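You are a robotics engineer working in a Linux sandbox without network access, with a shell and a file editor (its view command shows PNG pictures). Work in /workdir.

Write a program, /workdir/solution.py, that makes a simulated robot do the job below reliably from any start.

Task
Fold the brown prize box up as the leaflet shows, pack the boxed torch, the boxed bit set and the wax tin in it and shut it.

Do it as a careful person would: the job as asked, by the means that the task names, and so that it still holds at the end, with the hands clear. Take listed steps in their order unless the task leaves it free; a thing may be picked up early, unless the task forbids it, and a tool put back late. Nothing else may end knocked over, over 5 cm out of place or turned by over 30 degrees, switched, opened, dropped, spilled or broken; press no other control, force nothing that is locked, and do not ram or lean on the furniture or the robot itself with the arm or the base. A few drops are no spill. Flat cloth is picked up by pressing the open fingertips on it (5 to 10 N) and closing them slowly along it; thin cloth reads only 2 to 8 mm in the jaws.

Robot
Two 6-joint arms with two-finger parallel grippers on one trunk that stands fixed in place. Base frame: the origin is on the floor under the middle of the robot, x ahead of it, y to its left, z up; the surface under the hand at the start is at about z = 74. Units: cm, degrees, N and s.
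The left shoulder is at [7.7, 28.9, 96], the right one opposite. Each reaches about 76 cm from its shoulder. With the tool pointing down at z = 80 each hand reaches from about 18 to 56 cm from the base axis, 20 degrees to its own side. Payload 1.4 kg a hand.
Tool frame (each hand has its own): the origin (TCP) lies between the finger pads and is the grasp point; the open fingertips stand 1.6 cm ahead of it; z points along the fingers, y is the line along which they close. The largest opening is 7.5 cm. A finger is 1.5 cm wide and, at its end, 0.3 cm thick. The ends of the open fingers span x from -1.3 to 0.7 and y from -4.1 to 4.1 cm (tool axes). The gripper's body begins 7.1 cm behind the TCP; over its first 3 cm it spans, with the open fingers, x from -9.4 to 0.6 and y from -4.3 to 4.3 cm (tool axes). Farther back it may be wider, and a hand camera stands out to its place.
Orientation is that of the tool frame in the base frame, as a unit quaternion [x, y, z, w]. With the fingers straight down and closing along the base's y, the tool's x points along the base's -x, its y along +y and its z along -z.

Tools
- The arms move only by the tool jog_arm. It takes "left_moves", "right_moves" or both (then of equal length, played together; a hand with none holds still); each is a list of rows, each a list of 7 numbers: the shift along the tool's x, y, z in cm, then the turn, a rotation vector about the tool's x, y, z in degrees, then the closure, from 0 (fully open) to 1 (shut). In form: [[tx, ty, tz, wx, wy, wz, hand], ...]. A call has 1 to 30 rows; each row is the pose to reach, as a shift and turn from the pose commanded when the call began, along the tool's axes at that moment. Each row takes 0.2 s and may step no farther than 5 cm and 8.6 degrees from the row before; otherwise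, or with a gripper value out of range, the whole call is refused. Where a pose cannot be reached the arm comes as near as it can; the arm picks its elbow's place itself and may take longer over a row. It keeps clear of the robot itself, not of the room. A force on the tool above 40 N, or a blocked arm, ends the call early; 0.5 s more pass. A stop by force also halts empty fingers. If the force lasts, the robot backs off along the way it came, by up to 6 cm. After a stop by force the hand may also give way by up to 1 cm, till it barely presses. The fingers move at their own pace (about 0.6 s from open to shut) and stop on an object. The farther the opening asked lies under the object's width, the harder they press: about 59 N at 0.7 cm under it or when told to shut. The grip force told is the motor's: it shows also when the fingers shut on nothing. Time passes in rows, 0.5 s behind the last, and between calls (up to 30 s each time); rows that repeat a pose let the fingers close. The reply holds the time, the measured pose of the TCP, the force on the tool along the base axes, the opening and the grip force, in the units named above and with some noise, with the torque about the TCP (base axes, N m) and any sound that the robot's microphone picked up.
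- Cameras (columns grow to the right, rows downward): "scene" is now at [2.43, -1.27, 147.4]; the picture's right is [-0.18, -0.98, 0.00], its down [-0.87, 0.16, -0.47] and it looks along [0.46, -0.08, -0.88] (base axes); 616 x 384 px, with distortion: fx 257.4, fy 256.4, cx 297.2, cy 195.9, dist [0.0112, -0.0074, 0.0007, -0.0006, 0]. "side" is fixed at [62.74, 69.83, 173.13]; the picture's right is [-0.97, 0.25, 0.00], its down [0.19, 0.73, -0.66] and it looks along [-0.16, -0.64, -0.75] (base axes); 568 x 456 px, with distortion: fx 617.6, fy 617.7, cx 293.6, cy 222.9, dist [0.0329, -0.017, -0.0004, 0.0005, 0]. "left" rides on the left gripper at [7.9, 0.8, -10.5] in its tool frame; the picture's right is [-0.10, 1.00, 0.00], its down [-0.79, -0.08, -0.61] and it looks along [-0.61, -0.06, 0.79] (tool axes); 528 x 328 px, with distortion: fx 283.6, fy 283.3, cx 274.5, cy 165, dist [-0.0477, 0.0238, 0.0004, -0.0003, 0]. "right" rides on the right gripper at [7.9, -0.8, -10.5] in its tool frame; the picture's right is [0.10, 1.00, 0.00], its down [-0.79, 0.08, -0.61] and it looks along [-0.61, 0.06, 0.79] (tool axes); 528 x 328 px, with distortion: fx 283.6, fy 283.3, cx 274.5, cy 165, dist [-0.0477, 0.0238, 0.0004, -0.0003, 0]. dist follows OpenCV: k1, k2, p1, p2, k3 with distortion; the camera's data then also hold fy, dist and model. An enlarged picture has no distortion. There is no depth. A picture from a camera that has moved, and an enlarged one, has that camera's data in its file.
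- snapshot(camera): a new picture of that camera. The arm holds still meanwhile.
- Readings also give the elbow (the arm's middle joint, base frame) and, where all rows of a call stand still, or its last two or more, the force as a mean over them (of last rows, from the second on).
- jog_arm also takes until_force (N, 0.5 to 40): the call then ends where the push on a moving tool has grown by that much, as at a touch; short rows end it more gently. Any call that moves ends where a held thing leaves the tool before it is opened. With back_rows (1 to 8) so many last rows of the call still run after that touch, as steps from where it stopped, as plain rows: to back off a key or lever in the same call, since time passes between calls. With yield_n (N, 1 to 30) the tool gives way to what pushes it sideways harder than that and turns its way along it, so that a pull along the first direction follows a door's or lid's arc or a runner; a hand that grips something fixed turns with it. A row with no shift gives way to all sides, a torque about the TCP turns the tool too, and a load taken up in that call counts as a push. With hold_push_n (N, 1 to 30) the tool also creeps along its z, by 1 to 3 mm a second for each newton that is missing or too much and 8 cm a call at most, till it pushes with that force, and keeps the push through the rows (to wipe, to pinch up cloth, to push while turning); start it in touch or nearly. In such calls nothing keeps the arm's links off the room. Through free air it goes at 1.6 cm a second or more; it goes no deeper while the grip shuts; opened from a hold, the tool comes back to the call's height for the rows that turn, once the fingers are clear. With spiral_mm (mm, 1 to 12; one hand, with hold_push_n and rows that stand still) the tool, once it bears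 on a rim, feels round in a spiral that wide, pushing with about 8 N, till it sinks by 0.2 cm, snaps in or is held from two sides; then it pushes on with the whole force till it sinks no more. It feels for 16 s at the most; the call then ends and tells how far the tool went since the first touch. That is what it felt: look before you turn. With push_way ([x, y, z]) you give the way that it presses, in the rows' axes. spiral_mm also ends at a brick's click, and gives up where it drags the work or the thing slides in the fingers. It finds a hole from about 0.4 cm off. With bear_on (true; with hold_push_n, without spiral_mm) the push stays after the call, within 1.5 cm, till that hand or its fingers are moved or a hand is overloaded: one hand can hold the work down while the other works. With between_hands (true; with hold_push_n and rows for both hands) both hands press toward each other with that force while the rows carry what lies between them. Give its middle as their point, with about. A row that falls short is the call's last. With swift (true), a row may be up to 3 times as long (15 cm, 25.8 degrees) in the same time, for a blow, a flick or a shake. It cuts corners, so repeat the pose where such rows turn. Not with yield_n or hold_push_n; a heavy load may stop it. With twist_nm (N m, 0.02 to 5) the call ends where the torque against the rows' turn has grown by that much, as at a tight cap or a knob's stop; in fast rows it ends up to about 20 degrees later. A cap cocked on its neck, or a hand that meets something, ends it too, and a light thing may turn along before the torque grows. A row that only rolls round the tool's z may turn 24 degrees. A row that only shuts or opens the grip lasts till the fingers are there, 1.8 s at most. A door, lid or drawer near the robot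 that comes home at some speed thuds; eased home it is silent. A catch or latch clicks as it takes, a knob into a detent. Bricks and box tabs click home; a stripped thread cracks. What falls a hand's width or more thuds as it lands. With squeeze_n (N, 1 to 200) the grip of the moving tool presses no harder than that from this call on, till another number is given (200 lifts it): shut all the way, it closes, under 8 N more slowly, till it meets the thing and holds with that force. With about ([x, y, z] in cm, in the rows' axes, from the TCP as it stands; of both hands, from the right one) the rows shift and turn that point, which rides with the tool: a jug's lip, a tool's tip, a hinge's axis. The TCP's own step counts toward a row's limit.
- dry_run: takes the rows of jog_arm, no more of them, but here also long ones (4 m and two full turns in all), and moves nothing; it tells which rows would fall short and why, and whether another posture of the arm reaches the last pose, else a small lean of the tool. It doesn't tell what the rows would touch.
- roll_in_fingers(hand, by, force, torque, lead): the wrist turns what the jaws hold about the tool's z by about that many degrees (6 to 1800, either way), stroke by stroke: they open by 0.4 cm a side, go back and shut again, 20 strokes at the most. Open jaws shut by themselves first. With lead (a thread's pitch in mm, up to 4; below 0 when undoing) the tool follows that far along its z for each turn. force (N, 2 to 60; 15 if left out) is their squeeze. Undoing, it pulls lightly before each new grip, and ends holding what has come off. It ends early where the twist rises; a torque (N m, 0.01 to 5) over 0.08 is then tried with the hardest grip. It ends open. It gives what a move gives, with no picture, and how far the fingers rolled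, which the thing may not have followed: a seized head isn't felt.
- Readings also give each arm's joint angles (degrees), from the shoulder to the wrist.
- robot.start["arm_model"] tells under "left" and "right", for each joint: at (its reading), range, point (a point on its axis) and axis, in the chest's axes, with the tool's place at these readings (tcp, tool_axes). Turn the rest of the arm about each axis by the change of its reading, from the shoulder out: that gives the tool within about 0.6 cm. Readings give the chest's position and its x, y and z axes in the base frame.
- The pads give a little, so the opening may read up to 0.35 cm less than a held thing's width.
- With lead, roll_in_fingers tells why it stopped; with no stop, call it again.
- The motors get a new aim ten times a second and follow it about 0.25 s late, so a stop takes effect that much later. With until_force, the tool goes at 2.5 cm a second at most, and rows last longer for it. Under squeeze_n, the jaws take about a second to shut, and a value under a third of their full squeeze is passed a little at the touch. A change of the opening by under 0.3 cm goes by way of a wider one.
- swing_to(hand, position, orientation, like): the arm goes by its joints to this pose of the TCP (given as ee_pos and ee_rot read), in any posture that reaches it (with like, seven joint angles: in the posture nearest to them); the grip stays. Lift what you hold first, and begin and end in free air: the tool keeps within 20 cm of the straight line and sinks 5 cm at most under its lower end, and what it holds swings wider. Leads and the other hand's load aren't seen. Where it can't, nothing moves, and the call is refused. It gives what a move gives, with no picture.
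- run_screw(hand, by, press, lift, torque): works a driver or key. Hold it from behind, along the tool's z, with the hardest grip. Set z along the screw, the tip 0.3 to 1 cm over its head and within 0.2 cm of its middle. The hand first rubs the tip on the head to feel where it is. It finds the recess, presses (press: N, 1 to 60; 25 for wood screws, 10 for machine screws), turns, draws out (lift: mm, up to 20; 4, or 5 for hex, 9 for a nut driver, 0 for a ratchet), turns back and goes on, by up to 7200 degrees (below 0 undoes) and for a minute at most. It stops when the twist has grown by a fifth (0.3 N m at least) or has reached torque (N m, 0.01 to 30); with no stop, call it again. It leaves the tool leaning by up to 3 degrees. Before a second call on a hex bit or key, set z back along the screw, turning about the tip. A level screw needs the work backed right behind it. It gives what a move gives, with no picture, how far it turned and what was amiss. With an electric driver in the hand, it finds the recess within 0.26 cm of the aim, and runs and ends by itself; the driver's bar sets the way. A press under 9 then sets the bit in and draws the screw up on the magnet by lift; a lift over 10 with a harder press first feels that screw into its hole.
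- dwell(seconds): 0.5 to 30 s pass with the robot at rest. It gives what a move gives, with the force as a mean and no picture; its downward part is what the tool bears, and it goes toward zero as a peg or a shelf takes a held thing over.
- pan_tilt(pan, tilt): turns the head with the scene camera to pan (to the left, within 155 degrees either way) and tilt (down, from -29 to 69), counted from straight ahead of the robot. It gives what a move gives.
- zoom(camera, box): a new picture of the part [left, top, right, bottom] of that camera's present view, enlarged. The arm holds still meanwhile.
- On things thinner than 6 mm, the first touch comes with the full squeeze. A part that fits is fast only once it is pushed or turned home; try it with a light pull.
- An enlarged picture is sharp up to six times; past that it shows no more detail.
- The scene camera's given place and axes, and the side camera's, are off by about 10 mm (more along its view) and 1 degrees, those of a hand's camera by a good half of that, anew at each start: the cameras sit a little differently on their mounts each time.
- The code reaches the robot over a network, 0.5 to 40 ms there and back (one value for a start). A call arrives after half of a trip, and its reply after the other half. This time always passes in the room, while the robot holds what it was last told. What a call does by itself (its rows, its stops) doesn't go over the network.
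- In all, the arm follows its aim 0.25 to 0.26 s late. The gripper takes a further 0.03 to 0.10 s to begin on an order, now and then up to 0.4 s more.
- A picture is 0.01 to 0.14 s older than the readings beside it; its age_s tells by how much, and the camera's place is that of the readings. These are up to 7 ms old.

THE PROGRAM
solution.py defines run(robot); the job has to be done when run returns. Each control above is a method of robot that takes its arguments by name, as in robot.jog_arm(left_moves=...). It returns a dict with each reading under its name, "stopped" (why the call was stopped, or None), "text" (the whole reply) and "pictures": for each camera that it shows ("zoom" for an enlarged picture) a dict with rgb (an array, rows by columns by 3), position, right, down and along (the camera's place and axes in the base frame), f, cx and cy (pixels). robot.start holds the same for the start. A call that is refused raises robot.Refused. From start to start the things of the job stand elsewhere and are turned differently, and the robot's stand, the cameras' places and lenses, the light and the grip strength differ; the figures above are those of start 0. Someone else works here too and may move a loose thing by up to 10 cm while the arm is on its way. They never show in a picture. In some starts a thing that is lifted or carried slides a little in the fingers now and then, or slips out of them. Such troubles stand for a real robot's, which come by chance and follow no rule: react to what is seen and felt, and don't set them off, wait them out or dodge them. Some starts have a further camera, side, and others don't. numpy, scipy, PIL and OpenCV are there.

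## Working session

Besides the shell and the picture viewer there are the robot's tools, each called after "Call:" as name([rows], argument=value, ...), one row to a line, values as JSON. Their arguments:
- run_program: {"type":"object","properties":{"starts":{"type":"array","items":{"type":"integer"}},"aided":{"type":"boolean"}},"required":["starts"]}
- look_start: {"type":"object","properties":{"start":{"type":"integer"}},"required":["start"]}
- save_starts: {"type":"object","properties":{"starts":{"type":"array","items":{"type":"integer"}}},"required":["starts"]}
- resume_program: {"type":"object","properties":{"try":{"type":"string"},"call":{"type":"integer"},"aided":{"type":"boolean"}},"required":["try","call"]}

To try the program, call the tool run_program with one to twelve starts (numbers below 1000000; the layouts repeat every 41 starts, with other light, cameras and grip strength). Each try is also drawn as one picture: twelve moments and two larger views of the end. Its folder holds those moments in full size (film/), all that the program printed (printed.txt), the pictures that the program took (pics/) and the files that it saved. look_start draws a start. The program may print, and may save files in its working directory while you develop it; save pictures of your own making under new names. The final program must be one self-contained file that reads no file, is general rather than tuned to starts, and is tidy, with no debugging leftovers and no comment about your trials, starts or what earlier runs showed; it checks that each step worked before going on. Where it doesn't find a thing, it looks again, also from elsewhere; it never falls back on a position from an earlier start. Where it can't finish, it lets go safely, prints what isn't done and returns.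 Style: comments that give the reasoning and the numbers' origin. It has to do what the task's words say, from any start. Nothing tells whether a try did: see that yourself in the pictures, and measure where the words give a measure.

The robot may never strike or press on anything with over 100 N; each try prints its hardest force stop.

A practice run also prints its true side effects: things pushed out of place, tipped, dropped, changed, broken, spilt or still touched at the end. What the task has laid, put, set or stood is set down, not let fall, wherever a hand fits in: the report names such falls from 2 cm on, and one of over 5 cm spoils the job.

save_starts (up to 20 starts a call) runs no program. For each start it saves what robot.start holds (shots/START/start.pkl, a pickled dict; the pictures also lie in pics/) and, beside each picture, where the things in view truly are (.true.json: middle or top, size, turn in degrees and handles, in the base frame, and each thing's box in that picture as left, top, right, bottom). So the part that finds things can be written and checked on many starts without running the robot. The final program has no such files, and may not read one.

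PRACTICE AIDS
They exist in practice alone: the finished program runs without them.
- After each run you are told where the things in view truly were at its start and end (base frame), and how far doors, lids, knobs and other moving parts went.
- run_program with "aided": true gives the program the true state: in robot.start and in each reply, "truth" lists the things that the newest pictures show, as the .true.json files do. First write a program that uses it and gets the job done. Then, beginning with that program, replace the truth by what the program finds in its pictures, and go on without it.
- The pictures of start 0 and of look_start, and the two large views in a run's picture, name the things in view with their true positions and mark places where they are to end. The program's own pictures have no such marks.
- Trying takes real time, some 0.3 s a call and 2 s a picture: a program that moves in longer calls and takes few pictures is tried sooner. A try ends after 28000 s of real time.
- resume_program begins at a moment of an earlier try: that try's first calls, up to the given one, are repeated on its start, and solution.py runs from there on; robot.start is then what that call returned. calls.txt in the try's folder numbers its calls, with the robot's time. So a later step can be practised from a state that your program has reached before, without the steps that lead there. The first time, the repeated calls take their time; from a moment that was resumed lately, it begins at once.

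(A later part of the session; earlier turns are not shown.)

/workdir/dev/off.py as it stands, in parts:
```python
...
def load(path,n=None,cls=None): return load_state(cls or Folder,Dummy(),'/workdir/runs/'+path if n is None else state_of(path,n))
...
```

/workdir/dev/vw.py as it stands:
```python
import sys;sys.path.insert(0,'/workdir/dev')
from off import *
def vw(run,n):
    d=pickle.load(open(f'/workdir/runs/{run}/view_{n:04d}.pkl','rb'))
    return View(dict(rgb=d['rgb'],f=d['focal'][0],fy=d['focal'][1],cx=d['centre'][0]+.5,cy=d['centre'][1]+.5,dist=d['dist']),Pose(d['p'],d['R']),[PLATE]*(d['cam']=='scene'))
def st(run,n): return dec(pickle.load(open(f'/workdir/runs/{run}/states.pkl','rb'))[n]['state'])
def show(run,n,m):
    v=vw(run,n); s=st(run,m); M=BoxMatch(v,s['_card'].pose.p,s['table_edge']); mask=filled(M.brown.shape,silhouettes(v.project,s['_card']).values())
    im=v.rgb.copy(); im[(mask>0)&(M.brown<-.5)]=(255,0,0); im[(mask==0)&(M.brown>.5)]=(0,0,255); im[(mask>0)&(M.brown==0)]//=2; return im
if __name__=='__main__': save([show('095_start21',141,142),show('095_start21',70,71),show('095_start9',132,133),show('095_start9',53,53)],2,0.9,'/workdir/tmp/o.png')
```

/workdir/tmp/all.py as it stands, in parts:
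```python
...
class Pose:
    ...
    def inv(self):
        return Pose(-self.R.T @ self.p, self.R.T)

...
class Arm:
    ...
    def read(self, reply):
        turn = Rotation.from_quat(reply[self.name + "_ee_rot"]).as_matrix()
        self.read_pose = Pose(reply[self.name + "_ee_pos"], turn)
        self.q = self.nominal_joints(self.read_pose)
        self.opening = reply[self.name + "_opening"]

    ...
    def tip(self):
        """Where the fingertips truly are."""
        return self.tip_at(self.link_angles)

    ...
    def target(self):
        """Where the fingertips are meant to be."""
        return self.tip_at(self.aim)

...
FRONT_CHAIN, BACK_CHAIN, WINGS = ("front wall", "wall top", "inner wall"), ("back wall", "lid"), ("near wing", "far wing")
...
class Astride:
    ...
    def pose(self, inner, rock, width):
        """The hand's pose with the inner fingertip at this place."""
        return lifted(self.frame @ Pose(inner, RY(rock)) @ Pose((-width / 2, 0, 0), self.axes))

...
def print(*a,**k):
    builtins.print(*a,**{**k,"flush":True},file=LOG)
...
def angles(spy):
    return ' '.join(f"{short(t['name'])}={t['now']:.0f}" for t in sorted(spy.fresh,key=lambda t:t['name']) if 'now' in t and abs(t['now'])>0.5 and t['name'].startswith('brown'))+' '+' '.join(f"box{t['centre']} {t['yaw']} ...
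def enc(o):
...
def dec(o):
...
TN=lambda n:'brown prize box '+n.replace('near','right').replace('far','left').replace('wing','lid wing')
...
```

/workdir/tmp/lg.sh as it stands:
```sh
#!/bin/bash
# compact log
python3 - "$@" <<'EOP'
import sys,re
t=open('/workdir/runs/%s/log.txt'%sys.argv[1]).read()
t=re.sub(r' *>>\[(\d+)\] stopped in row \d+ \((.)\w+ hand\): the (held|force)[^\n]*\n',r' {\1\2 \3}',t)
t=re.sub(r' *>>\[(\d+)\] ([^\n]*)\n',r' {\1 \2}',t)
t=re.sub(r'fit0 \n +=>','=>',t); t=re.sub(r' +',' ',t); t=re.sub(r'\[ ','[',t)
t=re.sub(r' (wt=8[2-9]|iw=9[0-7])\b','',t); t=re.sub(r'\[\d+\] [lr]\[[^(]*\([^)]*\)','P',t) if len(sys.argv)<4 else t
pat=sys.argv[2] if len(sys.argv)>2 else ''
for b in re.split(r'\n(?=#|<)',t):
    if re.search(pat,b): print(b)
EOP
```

```bash
cd /workdir; echo == 46; bash tmp/lg.sh 097_start46 'side' | cut -c1-330 | grep -v '^cal'; echo == 65; bash tmp/lg.sh 097_start65 'fetch|crease|front wall' | cut -c1-620 | sed 's/^cal \(\w*\).*\[/cal \1 [/'; cat > tmp/tr.py <<'E'
import sys;sys.path.insert(0,'/workdir/dev')
from vw import *
run,n0,n1,*names=sys.argv[1:]
S=pickle.load(open(f'runs/{run}/states.pkl','rb'))
for n in range(int(n0),int(n1)+1):
    if n in S:
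        s=dec(S[n]['state']); T=S[n]['truth']; b=T['brown prize box']; B=s['_card'].pose.inv()
        print(n,b['centre'],round(b['yaw']),b['tilt'],[round(T[TN(k.replace('_',' '))]['now']) for k in names],*[f"{h[0]}{(B@a.tip.p).round(1)}e{(B.R@(a.tip.p-a.target.p)).round(1)}o{a.opening:.1f}F{a.push[2]:.0f}" for h,a in s['arms'].items() if abs(a.aim-a.parked).max()>3])
E
cat > tmp/tr.sh <<'E'
OMP_NUM_THREADS=1 python /workdir/tmp/tr.py "$@" | sed 's/  */ /g;s/\[ /[/g;s/ \]/]/g'
E
bash tmp/tr.sh 097_start46 177 190 near_side far_side
```

```text
== 46
#74 lift near side <0.80 r[-9 0]z[-1 0]> | sq:0/6.8 9:20/6.7 | sq:6/6.8 14:36/6.4 | sq:17/6.7 14:48/6.2 fit1 
 => [100 179s] (45.3,-16.0,-6.4) ns=23 T (45.3,-16.0,-6.2) 
#110 bend near side <0.39 r[-10 0]z[-2 -5]> 0.2:74e-0.5,-0.2 0.2:136e0.5,-0.2 => [121 226s] (45.5,-15.6,-7.1) ns=79 T (45.5,-15.6,-7.2) 
#131 lift far side <0.74 r[9 0]z[1 0]> | sq:1/6.8 9:21/6.6 | sq:6/6.5 14:21/4.0 | sq:13/5.5 14:30/3.7 | sq:12/5.6 14:31/4.0 | sq:12/5.9 14:31/4.2 => [165 308s] (39.0,-16.0,-4.4) fs=13 T (39.0,-16.0,-4.4) ns=68 
#165 bend near side <0.73 l[-11 0]z[-3 1] r[5 -18]z[0 0]> held:138,e0.2,0.4 => [176 336s] (39.0,-16.0,-4.4) ns=85 T (39.0,-16.0,-4.5) ns=81 
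#176 bend far side <0.57 r[10 0]z[3 0]> 0.35:26e0.2,-1.2 {182 heard: thud} {182r held} {183 heard: thud}0.0:26e1.7,-1.7 fit0 
== 65
#36 fetch <0.70 r[-4 37]z[3 -4]> gain2.2 TROUBLE Moved the box has been moved
P 
fit2 
 => [45 76s] (43.0,-27.1,-4.4) T (43.1,-27.1,-4.4) 
#45 fetch <0.70 r[-4 37]z[3 -4]> grip 4.14 [0. 0.] P 
=> [58 108s] (43.0,-27.1,-4.5) T (43.1,-27.1,-4.4) 
#58 fetch <0.70 r[1 28]z[-5 0]> grip 4.58 [0.2 0.1] P 
=> [71 135s] (43.1,-27.1,-4.5) T (43.1,-27.1,-4.4) 
#71 fetch <1.00 r[0 -6]z[0 0]> => [80 150s] (42.2,-13.1,-8.1) T (42.3,-13.1,-8.0) 
look (41.0,-13.5,-7.8) leaf (65.7,-2.3,-1.8) edge (28.0,-13.3,-0.8) -59 30
cal left [-0.8 0.2 1.8 -1.6 1.9 -1.7 1. -3.9 0.1]
=> [115 209s] (41.0,-13.6,-8.0) T (41.0,-13.6,-8.0) 
cal right [-0.6 0.3 1.3 -1.3 0.2 2.2 0.6 -3.4 -0. ]
=> [143 270s] (41.0,-13.6,-8.0) T (41.0,-13.6,-8.0) 
room [65.75 -2.25 74. ] -1.832479785136292 [28. -13.31 74. ] -0.832479785136292 -59.28055719786119 30.36142419128068
#264 crease inner wall <0.51 l[2 15]z[0 1] r[-4 -6]z[-2 -5]> |:4,2,2e0.1,-0.4 |:6,5,4e0.2,-0.1 |:9,7,6e0.3,-0.0 |:20,13,12e0.1,-0.4 :68,7,6e-0.1,-0.2 :90,2,-0e0.3,-0.3 :32,11,76e0.0,-0.3 => [284 588s] (40.3,-12.7,-5.4) fw=47 wt=3 iw=44 T (40.3,-12.7,-5.5) fw=48 wt=1 iw=42 nfe=83 fs=73 
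#284 roll front wall <0.78 l[-4 7]z[-6 0] r[7 7]z[0 0]> <0.85 l[-4 13]z[0 6] r[-4 -4]z[-2 -6]> :92,4,56,99e0.1,0.0 0:92,6,74,98,76e-0.1,-0.2 2:92,9,84,98,76/3.8 {304l force} {307l held}0:53,0,68,83,78/3.2 0:55,0,68,83,78/2.7 0:62,-1,57,82,78e0.3,-2.2 0:75,-2,38,84,74e0.7,-1.5 {314l held}0.8:71,1,29e0.9,0.3 0.8:-0,9,41e0.5,0.6 0.7:-0,7,40e0.4,0.5 0.9:2,4,37e0.4,0.6 0.8:4,5,35e0.4,0.6 0.7:1,5,35e0.3,0.7 0.6:1,4,37e0.4,0.7 fit0 => [398 746s] (36.7,-20.8,-1.5) fw=17 iw=33 ns=72 nbe=3 T (36.8,-20.8,-2.1) fw=13 wt=5 iw=37 ns=67 nfe=80 nbe=-1 fs=79 
#408 raise front wall <1.00 l[0 14]z[0 6] r[-4 -4]z[0 0]> P fw=13 wt=5 nfe=80 nbe=-1 fs=79
=> [421 790s] (37.9,-11.3,-3.3) fw=18 nbe=0 T (38.1,-11.4,-3.9) fw=13 wt=5 nfe=80 fs=79 
#421 raise front wall <0.86 l[0 14]z[0 6] r[0 -4]z[0 0]> P fw=13 wt=5 nfe=80
=> [434 814s] (37.9,-11.3,-3.4) T (38.1,-11.4,-3.9) fw=13 wt=5 nfe=80 
#434 raise front wall <0.90 l[0 14]z[0 6] r[0 -4]z[0 0]> P fw=13 wt=5 nfe=80
=> [447 838s] (37.9,-11.3,-3.4) T (38.1,-11.4,-3.9) fw=13 wt=5 nfe=80 

178 [39.0, -16.9, 74.2] 175 0 [81, 12] r[10.3 0. 6.1]e[0.2 0. 0.2]o6.4F0
179 [39.0, -16.9, 74.2] 175 0 [81, 12] r[10.3 0. 6.1]e[0.2 0. 0.2]o6.4F0
180 [39.0, -16.9, 74.2] 175 0 [81, 12] r[10.1 -0. 0.9]e[-0.1 -0. 0.]o6.4F0
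181 [36.1, -16.7, 74.2] 175 0 [81, 26] r[9.3 -0.1 1.9]e[-0.2 -0.1 -1.2]o0.3F-4
182 [20.7, -11.1, 11.2] 0 147 [81, 26] r[7.4 -0.7 2.3]e[1.3 -0.7 0.4]o0.0F-4
183 [21.0, -10.5, 9.1] -5 150 [81, 26] r[7.4 -0.7 2.3]e[1.3 -0.7 0.4]o0.0F-4
184 [21.0, -10.5, 9.2] -6 150 [81, 26] r[7.5 -0.7 2.3]e[1.4 -0.7 0.4]o0.0F-4
185 [21.0, -10.5, 9.2] -6 150 [81, 26] r[4.4 -1. 0.2]e[-1.7 -1. -1.7]o0.0F-4
186 [21.0, -10.5, 9.2] -6 150 [81, 26] r[4.4 -1. 0.2]e[-1.7 -1. -1.7]o0.0F-4
187 [21.0, -10.5, 9.2] -6 150 [81, 26] r[8.5 0.1 6.4]e[-0.2 0.1 -0.3]o4.0F0
188 [21.0, -10.5, 9.2] -6 150 [81, 26]
189 [21.0, -10.5, 9.2] -6 150 [81, 26]
```

```bash
cd /workdir && cat > tmp/a4.py <<'E'
import sys;sys.path.insert(0,'/workdir/dev')
from vw import *
rows={}
for f in sorted(glob.glob('runs/09[067]_*/log.txt')+glob.glob('runs/08[5-7]_*/log.txt')):
    run=f.split('/')[1]; t=open(f).read(); t=re.sub(r' *>>\[\d+\][^\n]*\n',' ',t)
    S=pickle.load(open(f'runs/{run}/states.pkl','rb'))
    for m in re.finditer(r'#(\d+) bend ((?:near|far) (?:side|wing)|lid flap) +<[^>]*> +(?:gain\S+ +)?([\d.]+):(-?\d+)e(\S+),(\S+) +([\d.]+):(-?\d+)e(\S+),(\S+)',t):
        n,name=int(m[1]),m[2]; T=S[n]['truth']
        if TN(name) in T: rows.setdefault(name,[]).append((round(T[TN(name)]['now']),int(m[4]),float(m[6]),int(m[8]),float(m[10]),run[1:3]+'_'+run[9:]))
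for k,v in rows.items():
    print(k,len(v)); v.sort(); print('  before',[r[0] for r in v]); print('  ez1',sorted(r[2] for r in v)[:8],' ez2',sorted(r[4] for r in v)[:6]); print('  odd',[r for r in v if r[1]<62 or r[3]<115 or r[2]<-0.45])
E
OMP_NUM_THREADS=1 python tmp/a4.py; for r in runs/097_*/; do bash tmp/lg.sh $(basename $r) 'lift far side' | grep 'lift far' | sed 's/.*> |//; s/=> \[.*) fs/fs/' | cut -c1-150; done
```

```text
near side 42
  before [17, 18, 18, 18, 18, 18, 18, 18, 18, 18, 18, 19, 19, 19, 19, 19, 19, 19, 19, 19, 19, 19, 19, 20, 20, 20, 20, 20, 20, 20, 20, 20, 20, 20, 20, 21, 21, 22, 22, 22, 24, 24]
  ez1 [-1.2, -0.5, -0.4, -0.3, -0.2, -0.2, -0.2, -0.2]  ez2 [-1.5, -0.4, -0.3, -0.3, -0.2, -0.2]
  odd [(18, 18, -1.2, 18, -1.5, '87_20'), (18, 59, -0.1, 122, 0.4, '87_20'), (18, 74, -0.5, 130, -0.3, '87_28'), (19, 60, 0.0, 136, 0.1, '87_27'), (19, 61, 0.1, 118, 0.6, '87_29'), (19, 66, -0.1, 112, 0.1, '96_70'), (19, 72, 0.0, 112, 0.0, '90_29')]
far side 43
  before [11, 12, 12, 12, 12, 13, 13, 14, 14, 14, 14, 14, 15, 15, 15, 15, 15, 16, 16, 16, 16, 16, 17, 17, 17, 17, 17, 18, 18, 18, 18, 18, 19, 19, 19, 19, 19, 19, 19, 20, 20, 20, 20]
  ez1 [-1.6, -1.5, -1.2, -0.6, -0.5, -0.4, -0.4, -0.4]  ez2 [-1.9, -1.7, -1.5, -0.2, -0.2, -0.2]
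  odd [(12, 12, -1.6, 12, -1.5, '97_91'), (12, 26, -1.2, 26, -1.7, '97_46'), (13, 59, -0.3, 143, 0.1, '86_12'), (15, 17, -1.5, 17, -1.9, '86_18'), (17, 59, -0.5, 138, 0.1, '97_65'), (19, 68, -0.6, 145, -0.2, '87_27')]
near wing 38
  before [18, 20, 20, 20, 21, 21, 21, 21, 21, 21, 21, 21, 22, 22, 22, 22, 22, 22, 22, 22, 22, 22, 22, 22, 22, 22, 23, 23, 23, 23, 24, 24, 24, 25, 25, 25, 27, 29]
  ez1 [-0.4, -0.3, -0.2, -0.2, -0.2, -0.2, -0.2, -0.1]  ez2 [-0.1, 0.0, -0.0, -0.0, 0.0, 0.1]
  odd [(18, 57, -0.1, 132, 0.1, '96_50'), (20, 49, -0.4, 125, 0.1, '97_53'), (21, 53, -0.2, 126, 0.2, '96_11'), (21, 53, -0.2, 134, 0.2, '86_16'), (21, 54, -0.1, 126, 0.3, '86_11'), (22, 49, -0.2, 115, 0.5, '97_48'), (22, 52, -0.3, 133, 0.1, '87_27'), (22, 54, -0.0, 125, 0.3, '86_15'), (23, 52, 0.0, 116, 0.6, '90_29'), (23, 63, -0.2, 110, 0.2, '87_28')]
far wing 38
  before [16, 17, 17, 18, 18, 18, 18, 18, 18, 19, 19, 19, 19, 19, 19, 20, 20, 20, 20, 20, 20, 20, 20, 21, 21, 21, 21, 21, 22, 22, 22, 22, 22, 23, 23, 23, 23, 24]
  ez1 [-0.6, -0.5, -0.5, -0.5, -0.4, -0.4, -0.4, -0.4]  ez2 [-0.4, -0.3, -0.2, -0.2, -0.2, -0.2]
  odd [(19, 84, -0.5, 134, -0.2, '87_26'), (20, 85, -0.5, 134, -0.2, '97_67'), (20, 85, -0.5, 135, -0.4, '87_25'), (23, 63, -0.6, 135, -0.2, '96_62')]
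lid flap 38
  before [19, 20, 20, 20, 20, 20, 20, 20, 20, 20, 20, 20, 20, 20, 20, 21, 21, 21, 21, 21, 21, 21, 21, 21, 21, 21, 21, 21, 21, 21, 21, 22, 22, 22, 22, 26, 29, 41]
  ez1 [-0.6, -0.5, -0.5, -0.4, -0.4, -0.4, -0.3, -0.3]  ez2 [-0.6, -0.2, -0.2, -0.2, -0.2, -0.2]
  odd [(19, 59, -0.4, 141, -0.2, '97_91'), (20, 42, -0.6, 141, 0.2, '87_25'), (20, 58, -0.5, 141, -0.2, '96_63'), (20, 59, -0.3, 142, -0.2, '96_50'), (20, 60, -0.2, 142, -0.1, '96_9'), (41, 73, -0.5, 140, -0.6, '96_21')]
 sq:1/6.8 9:20/6.7 | sq:7/6.2 14:34/5.9 | sq:14/6.5 14:43/5.8 fs=17 T (37.5,-15.1,-13.7) ns=78 nW=0 fs=20 
 sq:1/6.4 9:20/6.2 | sq:6/6.5 14:29/5.0 | sq:12/5.6 14:37/5.2 | sq:16/5.7 14:32/3.8 | sq:15/5.8 14:30/3.7 fs=14 T (39.7,-14.9,-3.7) nbe=-1 
 sq:1/6.9 9:20/6.8 | sq:6/6.8 14:34/6.5 | sq:14/6.6 14:34/5.2 | sq:15/5.5 14:39/4.5 fs=17 
 sq:0/6.9 9:20/6.7 | sq:5/6.8 14:34/6.3 | sq:15/6.7 14:44/6.0 fs=19 T (39.2,-10.1,-5.6) 
 sq:1/6.8 9:21/6.6 | sq:6/6.5 14:21/4.0 | sq:13/5.5 14:30/3.7 | sq:12/5.6 14:31/4.0 | sq:12/5.9 14:31/4.2 fs=13 T (39.0,-16.0,-4.4) ns=68 
 sq:0/6.9 9:19/6.0 | sq:5/6.4 14:31/5.9 | sq:12/6.6 14:39/5.7 fs=18 
 sq:0/6.9 9:21/6.7 | sq:6/6.8 14:35/6.3 | sq:15/5.1 14:36/4.1 fs=16 T (37.5,-17.3,-2.0) ns=80 
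 sq:1/6.9 9:21/6.8 | sq:7/6.2 14:35/5.8 | sq:15/5.2 14:33/4.0 fs=13 T (35.3,-12.5,-0.2) ns=80 fs=15 
 sq:2/6.6 9:21/6.5 | sq:7/5.9 14:33/5.4 | sq:14/6.1 14:38/4.7 | sq:15/5.4 14:35/4.0 | sq:15/4.7 14:38/4.3 fs=17 
 sq:2/6.1 9:21/5.9 | sq:6/6.4 14:29/5.3 | sq:11/5.8 14:30/4.0 | sq:11/5.4 14:31/4.3 fs=12 T (35.8,-17.6,1.0) fw=0 ns=79 
 sq:0/6.9 9:20/6.6 | sq:7/6.0 14:33/5.6 | sq:14/6.1 14:28/4.5 | sq:15/4.8 14:37/4.1 fs=16 
 sq:0/6.8 9:20/6.7 | sq:5/6.5 14:33/6.2 | sq:12/4.7 14:24/3.8 fs=11 T (39.3,-11.4,-12.4) nW=1 fs=12 
 sq:12/6.8 14:35/5.2 | sq:16/5.8 14:35/4.2 | sq:16/5.6 14:36/3.8 fs=12 T (38.2,-11.4,-6.3) nW=1 fs=16 
```

```bash
cd /workdir && for s in 59 48; do echo == $s; bash tmp/lg.sh 097_start$s 'roll front|TROUBLE T' | cut -c1-520; done; echo == 66;  bash tmp/lg.sh 097_start66 'TROUBLE T' | cut -c1-300; for s in 91 111 53; do grep -h "force on" runs/097_start$s/log.txt | cut -c1-60; done;  bash tmp/tr.sh 097_start65 297 308 front_wall wall_top inner_wall
```

```text
== 59
#225 roll front wall <0.47 l[0 7]z[-6 0] r[7 7]z[2 -5]> <0.88 l[0 13]z[0 6] r[0 -4]z[-3 -5]> :92,5,59,97e-0.0,-0.1 0:89,7,84,89,75e-0.5,-0.5 0:91,8,86,93,76/3.7 8:91,14,101,92,79/3.7 9:91,23,109,92,82/2.8 8:89,30,114,89,84/2.3 9:90,36,118,90,85/1.8 {251l held}0.8:90,71,107e-0.2,-0.1 {265l held}0.8:90,62,114e-0.0,0.1 0.7:90,70,108e-0.1,0.1 {287l held}0.9:90,70,105e-0.0,0.1 0.8:90,70,104e0.0,0.2 {309l held} {313r force}TROUBLE Trouble a move was stopped (stopped in row 7 (right hand): the force on the tool passed its
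P fw=81 wt=47 iw=82
=> [325 626s] (35.3,-11.9,2.4) fw=55 wt=26 iw=80 ns=88 nfe=89 ffe=89 T (35.5,-11.9,1.9) fw=52 wt=42 iw=70 ns=80 nfe=85 fs=81 ffe=83 
#325 roll front wall <0.40 l[0 7]z[-6 0] r[7 7]z[2 -5]> <0.82 l[0 8]z[0 7] r[0 -4]z[-3 -5]> :91,37,67,96e0.1,0.1 0:91,37,66,96,80e0.1,-0.1 0:87,35,78,89,80e-0.0,-0.6 0:88,32,94,89,81/3.7 0:88,33,105,89,83/2.9 0:89,41,111,89,85e0.3,-0.5 {341l held} {342 stopped (left hand): the held thing left the tool; the commanded pose is now the measured one}0:90,61,114,90,87e-0.0,-0.6 {346l held}0.8:90,80,100e-0.0,-0.6 {356 heard: click, click}=> [363 690s] (35.7,-11.8,2.9) fw=90 wt=90 fs=90 T (35.7,-11.8,2.6) 
== 48
#226 roll front wall <0.60 l[-4 7]z[-6 0] r[7 7]z[-1 -3]> <0.85 l[-4 13]z[0 6] r[-4 -4]z[-2 -6]> :91,8,58,91e-0.2,-0.2 0:90,8,72,91,78e-0.4,-0.1 1:92,8,82,98,77/3.8 3:89,20,110,89,82/3.6 0:89,24,115,89,83/3.3 0:89,27,116,89,84e0.3,-2.3 0:90,25,118,90,84e0.6,-1.7 TROUBLE Trouble the inner wall did not go down
P fw=52 wt=9 iw=66 ns=81 nfe=82 fs=79
=> [258 519s] (37.0,-9.3,-0.2) fw=53 wt=18 iw=55 ns=83 fs=78 T (37.1,-9.2,-0.3) wt=9 iw=66 ns=81 nfe=82 
#258 roll front wall <0.53 l[-4 7]z[-6 0] r[7 7]z[-1 -3]> <0.80 l[-4 11]z[0 6] r[0 -4]z[-2 -5]> :76,16,93,86e1.3,1.9 9:76,16,96,86,82/3.6 9:78,17,104,88,86/3.6 9:79,17,104,88,86/3.3 9:82,18,105,88,85/2.6 9:86,18,106,89,83/1.9 3:90,25,118,89,84/1.1 0.8:46,10,67e0.7,0.5 0.8:44,10,66e0.7,0.5 0.7:44,10,65e0.4,0.4 0.9:43,10,65e0.4,0.4 0.8:42,10,65e0.4,0.4 0.7:42,10,65e0.4,0.4 0.6:42,10,65e0.4,0.5 => [377 666s] (36.6,-6.4,-4.0) fw=43 iw=57 ns=80 nfe=77 T (36.7,-6.4,-4.0) fw=41 wt=10 iw=65 nfe=74 ffe=83 
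#377 roll front wall <0.46 l[-4 7]z[-6 0] r[7 7]z[0 -3]> <0.57 l[-4 8]z[0 7] r[0 -4]z[-1 -6]> :93,10,65,102e0.2,0.2 0:92,12,71,95,75e0.1,0.1 0:91,13,80,93,76e0.1,0.2 5:91,15,99,92,79/3.7 8:90,23,108,90,82/2.7 9:89,28,114,89,84/2.2 9:90,44,123,90,86/1.2 {401l held} {402 stopped (left hand): the held thing left the tool; the commanded pose is now the measured one} {404 stopped (left hand): the held thing left the tool; the commanded pose is now the measured one}0.8:90,70,110e0.0,0.1 {416 heard: click, click}=> [423 7
#496 bend near wing <0.45 r[-9 -19]z[-3 0]> {501r force} {504r force}TROUBLE Trouble a move was stopped (stopped in row 5 (right hand): the force on the tool passed its limit at 40 N (the readings are from
P nbe=92 nW=22
=> [512 920s] (35.2,-7.3,11.7) nW=22 T (35.2,-7.3,11.7) nbe=92 
== 66
#135 bend near side <0.72 l[-12 0]z[-3 1] r[5 -18]z[0 0]> held:137,e-0.0,0.1 {142 left hand out of reach, approached as far as the arm can: row 8 (row 8: the arm would meet the other arm; short by 0.8 cm and 0.0 degrees)}TROUBLE Trouble a move was stopped (out of reach)
P fw=0 ns=80
 {147 left hand out of reach, approached as far as the arm can: row 6 (row 6: the arm would meet the other arm; short by 1.2 cm and 0.0 degrees)}=> [154 288s] (39.0,-17.6,3.8) ns=82 T (39.0,-17.6,3.8) fw=0 ns=80 
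#63 fetch  <1.00 r[ 0 -6]z[0 0]>    >>[68] stopped in row 5 
#365 bend near wing  <0.52 r[ -9 -19]z[-3  0]>    >>[370] st
#363 lift near wing  <0.82 r[ -8 -19]z[-1  0]>  | sq:1/6.6  
297 [39.7, -8.8, 74.1] 175 0 [92, 8, 82] l[-3.8 6.6 3.8]e[0.2 0.1 0.]o3.8F-19 r[-4.8 -3.9 0.1]e[-0.3 0.1 0.1]o0.0F-16
298 [39.7, -8.8, 74.1] 175 0 [92, 9, 84] l[-3.8 6.6 3.6]e[0.2 0.1 -0.1]o3.8F-20 r[-4.8 -3.9 0.1]e[-0.3 0.1 0.1]o0.0F-16
299 [39.7, -8.8, 74.1] 175 0 [92, 10, 84] l[-3.8 6.6 3.7]e[0.2 -0.1 0.6]o3.7F-22 r[-4.8 -3.9 0.1]e[-0.3 0.1 0.1]o0.0F-16
300 [39.7, -8.8, 74.1] 175 0 [92, 10, 87] l[-3.8 6.7 3.5]e[0.2 -0.1 0.5]o3.7F-25 r[-4.8 -3.9 0.1]e[-0.3 0.1 0.1]o0.0F-16
301 [39.7, -8.8, 74.1] 175 0 [92, 10, 90] l[-4.1 6.9 3.]e[-0.1 0.1 0.]o3.8F-28 r[-4.8 -3.9 0.1]e[-0.3 0.1 0.1]o0.0F-16
302 [39.7, -8.8, 74.1] 175 0 [92, 10, 93] l[-4.1 6.9 2.9]e[-0.1 0.2 -0.1]o3.8F-28 r[-4.8 -3.9 0.1]e[-0.3 0.1 0.1]o0.0F-16
303 [39.7, -8.8, 74.1] 175 0 [92, 10, 97] l[-4.1 7. 2.9]e[-0.1 0.2 -0.1]o3.7F-28 r[-4.8 -3.9 0.1]e[-0.3 0.1 0.1]o0.0F-16
304 [39.6, -9.0, 74.3] 175 1 [90, 14, 112] l[-3.8 5.9 2.1]e[0.2 -0.8 -0.9]o3.8F-28 r[-4.5 -3.3 0.7]e[-0. 0.7 0.8]o0.0F-16
305 [39.7, -8.9, 74.3] 175 1 [90, 13, 113] l[-3.8 5.9 2.1]e[0.2 -0.8 -1.]o3.8F-28 r[-4.4 -3.5 0.6]e[0.1 0.5 0.7]o0.0F-16
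306 [39.7, -8.9, 74.3] 175 1 [90, 12, 115] l[-3.8 6. 2.]e[0.2 -0.7 -1.]o3.8F-28 r[-4.4 -3.4 0.7]e[0.1 0.6 0.8]o0.0F-16
307 [39.5, -10.7, 74.2] 175 0 [57, 0, 69] l[-3.7 6.1 0.6]e[0.3 -0.7 -2.4]o3.3F-28 r[-4.5 -3.2 0.7]e[-0. 0.8 0.8]o0.0F-16
308 [39.5, -10.8, 74.2] 174 0 [56, 0, 68] l[-3.7 6.1 0.6]e[0.3 -0.6 -2.4]o3.3F-28 r[-4.4 -3.4 0.6]e[0. 0.6 0.6]o0.0F-16
```

```bash
cd /workdir && grep -l "raise front" runs/*/log.txt | tr '\n' ' '; for r in $(grep -l "raise front" runs/0[78]*/log.txt runs/09[0-6]*/log.txt); do bash tmp/lg.sh $(basename $(dirname $r)) 'raise front' | cut -c1-200; done; bash tmp/tr.sh 097_start46 143 153 far_side; cat > tmp/a5.py <<'E'
import sys;sys.path.insert(0,'/workdir/dev')
from vw import *
for f in sorted(glob.glob('runs/09[067]_*/log.txt')+glob.glob('runs/08[7]_*/log.txt')):
    run=f.split('/')[1]; ns=re.findall(r'#(\d+) roll front',open(f).read())
    if not ns: continue
    S=pickle.load(open(f'runs/{run}/states.pkl','rb'))
    for n in map(int,ns):
        # first call at which the right hand has stopped pinning
        was=False
        for k in range(n,n+60):
            if k not in S: continue
            A=S[k]['state']['arms']; l,r=A['left'][2],A['right'][2]
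            if r['push'][2]<-10: was=True
            elif was:
                T=S[k]['truth']; print(run[1:3]+'_'+run[9:],'%.2f%+.2f'%(l['asked_opening'],l['opening']-l['asked_opening']),*[round(T[TN(x)]['now']) for x in FRONT_CHAIN],end=' | '); break
E
OMP_NUM_THREADS=1 python tmp/a5.py
```

```text
runs/080_start19/log.txt runs/080_start58/log.txt runs/081_start1/log.txt runs/086_start12/log.txt runs/086_start41/log.txt runs/087_start25/log.txt runs/096_start62/log.txt runs/097_start65/log.txt #241 raise front wall <1.00 l[0 13]z[0 6] r[-4 -4]z[0 0]> P fw=92 wt=50 iw=12 nfe=102 ffe=108
=> [254 540s] (36.3,-16.6,-2.9) fw=54 T (36.3,-16.5,-2.9) fw=52 wt=47 iw=11 ffe=86 
#216 raise front wall <1.00 l[0 13]z[0 6] r[-4 -4]z[0 0]> P fw=92 wt=50 iw=8 ns=79 nfe=102 fs=76 ffe=106 fbe=-3
=> [229 462s] (40.5,-12.3,-3.0) fw=59 T (40.5,-12.3,-2.9) fw=52 wt=49 iw=8 ns=79 fs=76 fbe=-3 
#271 raise front wall <1.00 l[0 14]z[0 6] r[-4 -4]z[0 0]> P fw=94 wt=15 iw=43 ns=77 nfe=109 fs=75 ffe=104
=> [284 581s] (39.0,-12.0,-1.8) fw=55 T (38.9,-12.0,-1.6) fw=52 wt=16 iw=43 ns=77 fs=75 
#267 raise front wall <1.00 l[0 13]z[0 6] r[-5 -4]z[0 0]> P fw=94 wt=14 iw=44 ns=78 nfe=112 nW=0 ffe=112
fit1 
 => [280 586s] (41.6,-17.5,-0.1) fw=54 T (41.7,-17.4,-0.3) wt=14 iw=44 ns=78 nfe=84 nW=0 ffe=86 
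#245 raise front wall <1.00 l[0 13]z[0 6] r[-5 -4]z[0 0]> P fw=94 wt=3 iw=52 ns=78 nfe=109 nW=1 fs=77 ffe=106 fbe=-6
=> [258 527s] (39.8,-11.0,-5.6) fw=53 ns=77 fs=77 T (39.9,-10.9,-5.8) wt=3 iw=53 nfe=83 nW=1 fbe=-6 
#253 raise front wall <1.00 l[0 13]z[0 6] r[-4 -4]z[0 0]> P fw=90 wt=14 iw=59 nfe=92 fs=76 ffe=92 fbe=-4
=> [266 542s] (37.2,-16.0,0.4) fw=50 T (36.9,-16.0,0.8) wt=10 nfe=84 fs=76 fbe=-4 
#716 raise front wall TROUBLE NoRoom the hands have no room to work together
[717] (40.9,-8.5,-9.1) fw=89 bw=6 l=4 lf=76 nbe=87 nW=69 fbe=81 fW=77
fit53 fit53 
 => [722 1510s] (43.0,-11.7,-25.6) fw=26 bw=37 T (43.9,-8.6,-15.0) fw=89 bw=6 l=4 lf=76 nbe=87 nW=69 fbe=81 fW=77 [27.2 -5.2] [16.5 0.3] [2.1 -51.1]
#735 raise front wall TROUBLE NoRoom the hands have no room to work together
[736] (39.2,-6.8,-16.4) fw=89 bw=12 l=4 lf=76 ns=91 nbe=86 nW=69 fbe=80 fW=77
fit27 fit27 
 => [741 1543s] (39.9,-8.8,-19.7) fw=42 l=4 T (40.6,-6.5,-12.5) fw=89 bw=12 lf=76 ns=91 nbe=86 nW=69 fbe=80 fW=77 [30.5 -9.6] [20.4 -3. ] [0.7 -52.6]
143 [41.4, -16.8, 74.1] 176 0 [6] r[9. -0. -0.5]e[-0. -0. -0.3]o6.5F-21
144 [41.4, -16.8, 74.1] 176 0 [6] r[8.9 -0. -0.5]e[0. -0. -0.3]o6.5F-21
145 [39.9, -17.0, 74.1] 176 0 [21] r[8.5 -0.3 0.2]e[-0.2 -0.3 -0.5]o4.0F-21
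146 [39.4, -17.0, 74.1] 176 0 [13] r[9.2 -0.3 0.6]e[-0.2 -0.3 -0.2]o7.5F0
147 [39.4, -17.0, 74.1] 176 0 [13] r[9.2 -0.1 -0.3]e[0. -0.1 -0.1]o7.0F-14
148 [39.6, -17.0, 74.1] 176 0 [13] r[8.6 -0.1 -0.6]e[-0.4 -0.1 -0.3]o5.5F-21
149 [39.7, -17.0, 74.1] 176 0 [13] r[8. -0.2 -0.6]e[-0.4 -0.2 -0.4]o4.5F-21
150 [39.3, -17.0, 74.1] 176 0 [30] r[7.9 -0.2 0.2]e[-0.3 -0.2 -0.4]o3.7F-21
151 [38.9, -17.0, 74.2] 176 0 [12] r[9.2 -0.1 0.6]e[-0.2 -0.1 -0.1]o7.5F0
152 [38.9, -17.0, 74.1] 176 0 [12] r[9.2 -0.1 -0.4]e[0. -0.1 -0.1]o7.0F-14
153 [39.1, -17.0, 74.1] 176 0 [12] r[8.6 -0.1 -0.6]e[-0.4 -0.1 -0.3]o5.6F-21
87_20 2.94-0.22 90 19 130 | 87_22 1.13+0.72 90 33 124 | 87_22 1.25+0.05 90 49 118 | 87_23 1.13+0.02 91 51 122 | 87_24 4.80+0.00 51 0 64 | 87_24 3.36+0.02 53 1 66 | 87_24 1.13+0.09 90 51 121 | 87_25 1.34-0.33 91 48 125 | 87_26 1.13+0.03 91 48 122 | 87_27 1.13-0.12 91 51 123 | 87_28 1.13+0.04 90 48 122 | 87_29 1.22+0.07 90 43 122 | 90_22 1.30+0.05 90 48 122 | 90_29 1.22-0.11 91 50 122 | 96_11 1.13+0.09 90 46 122 | 96_17 1.13+0.30 90 49 118 | 96_21 1.13+0.12 90 46 122 | 96_29 1.13+0.09 90 55 120 | 96_50 1.13+0.08 90 48 122 | 96_62 1.28+0.02 90 49 120 | 96_62 1.12-0.03 90 56 119 | 96_62 1.13-0.04 89 79 100 | 96_63 1.13+0.09 90 47 122 | 96_69 1.27+0.05 90 49 122 | 96_70 1.13+0.07 90 51 121 | 96_9 1.13+0.10 90 48 121 | 97_103 1.13+0.07 90 48 122 | 97_111 1.13+0.12 90 47 122 | 97_43 1.13+0.06 90 52 121 | 97_44 1.13+0.09 90 50 121 | 97_48 7.50-0.05 52 9 66 | 97_48 1.13-0.03 52 10 67 | 97_48 1.22+0.00 90 47 122 | 97_53 1.13+0.09 90 46 122 | 97_59 1.13+0.08 90 49 121 | 97_59 1.17+0.00 90 62 112 | 97_65 1.14+0.03 74 0 30 | 97_66 1.13-0.01 90 53 120 | 97_67 1.35+0.03 90 47 121 | 97_67 1.35+0.03 90 47 121 | 97_91 1.13+0.10 90 46 122 | 
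```

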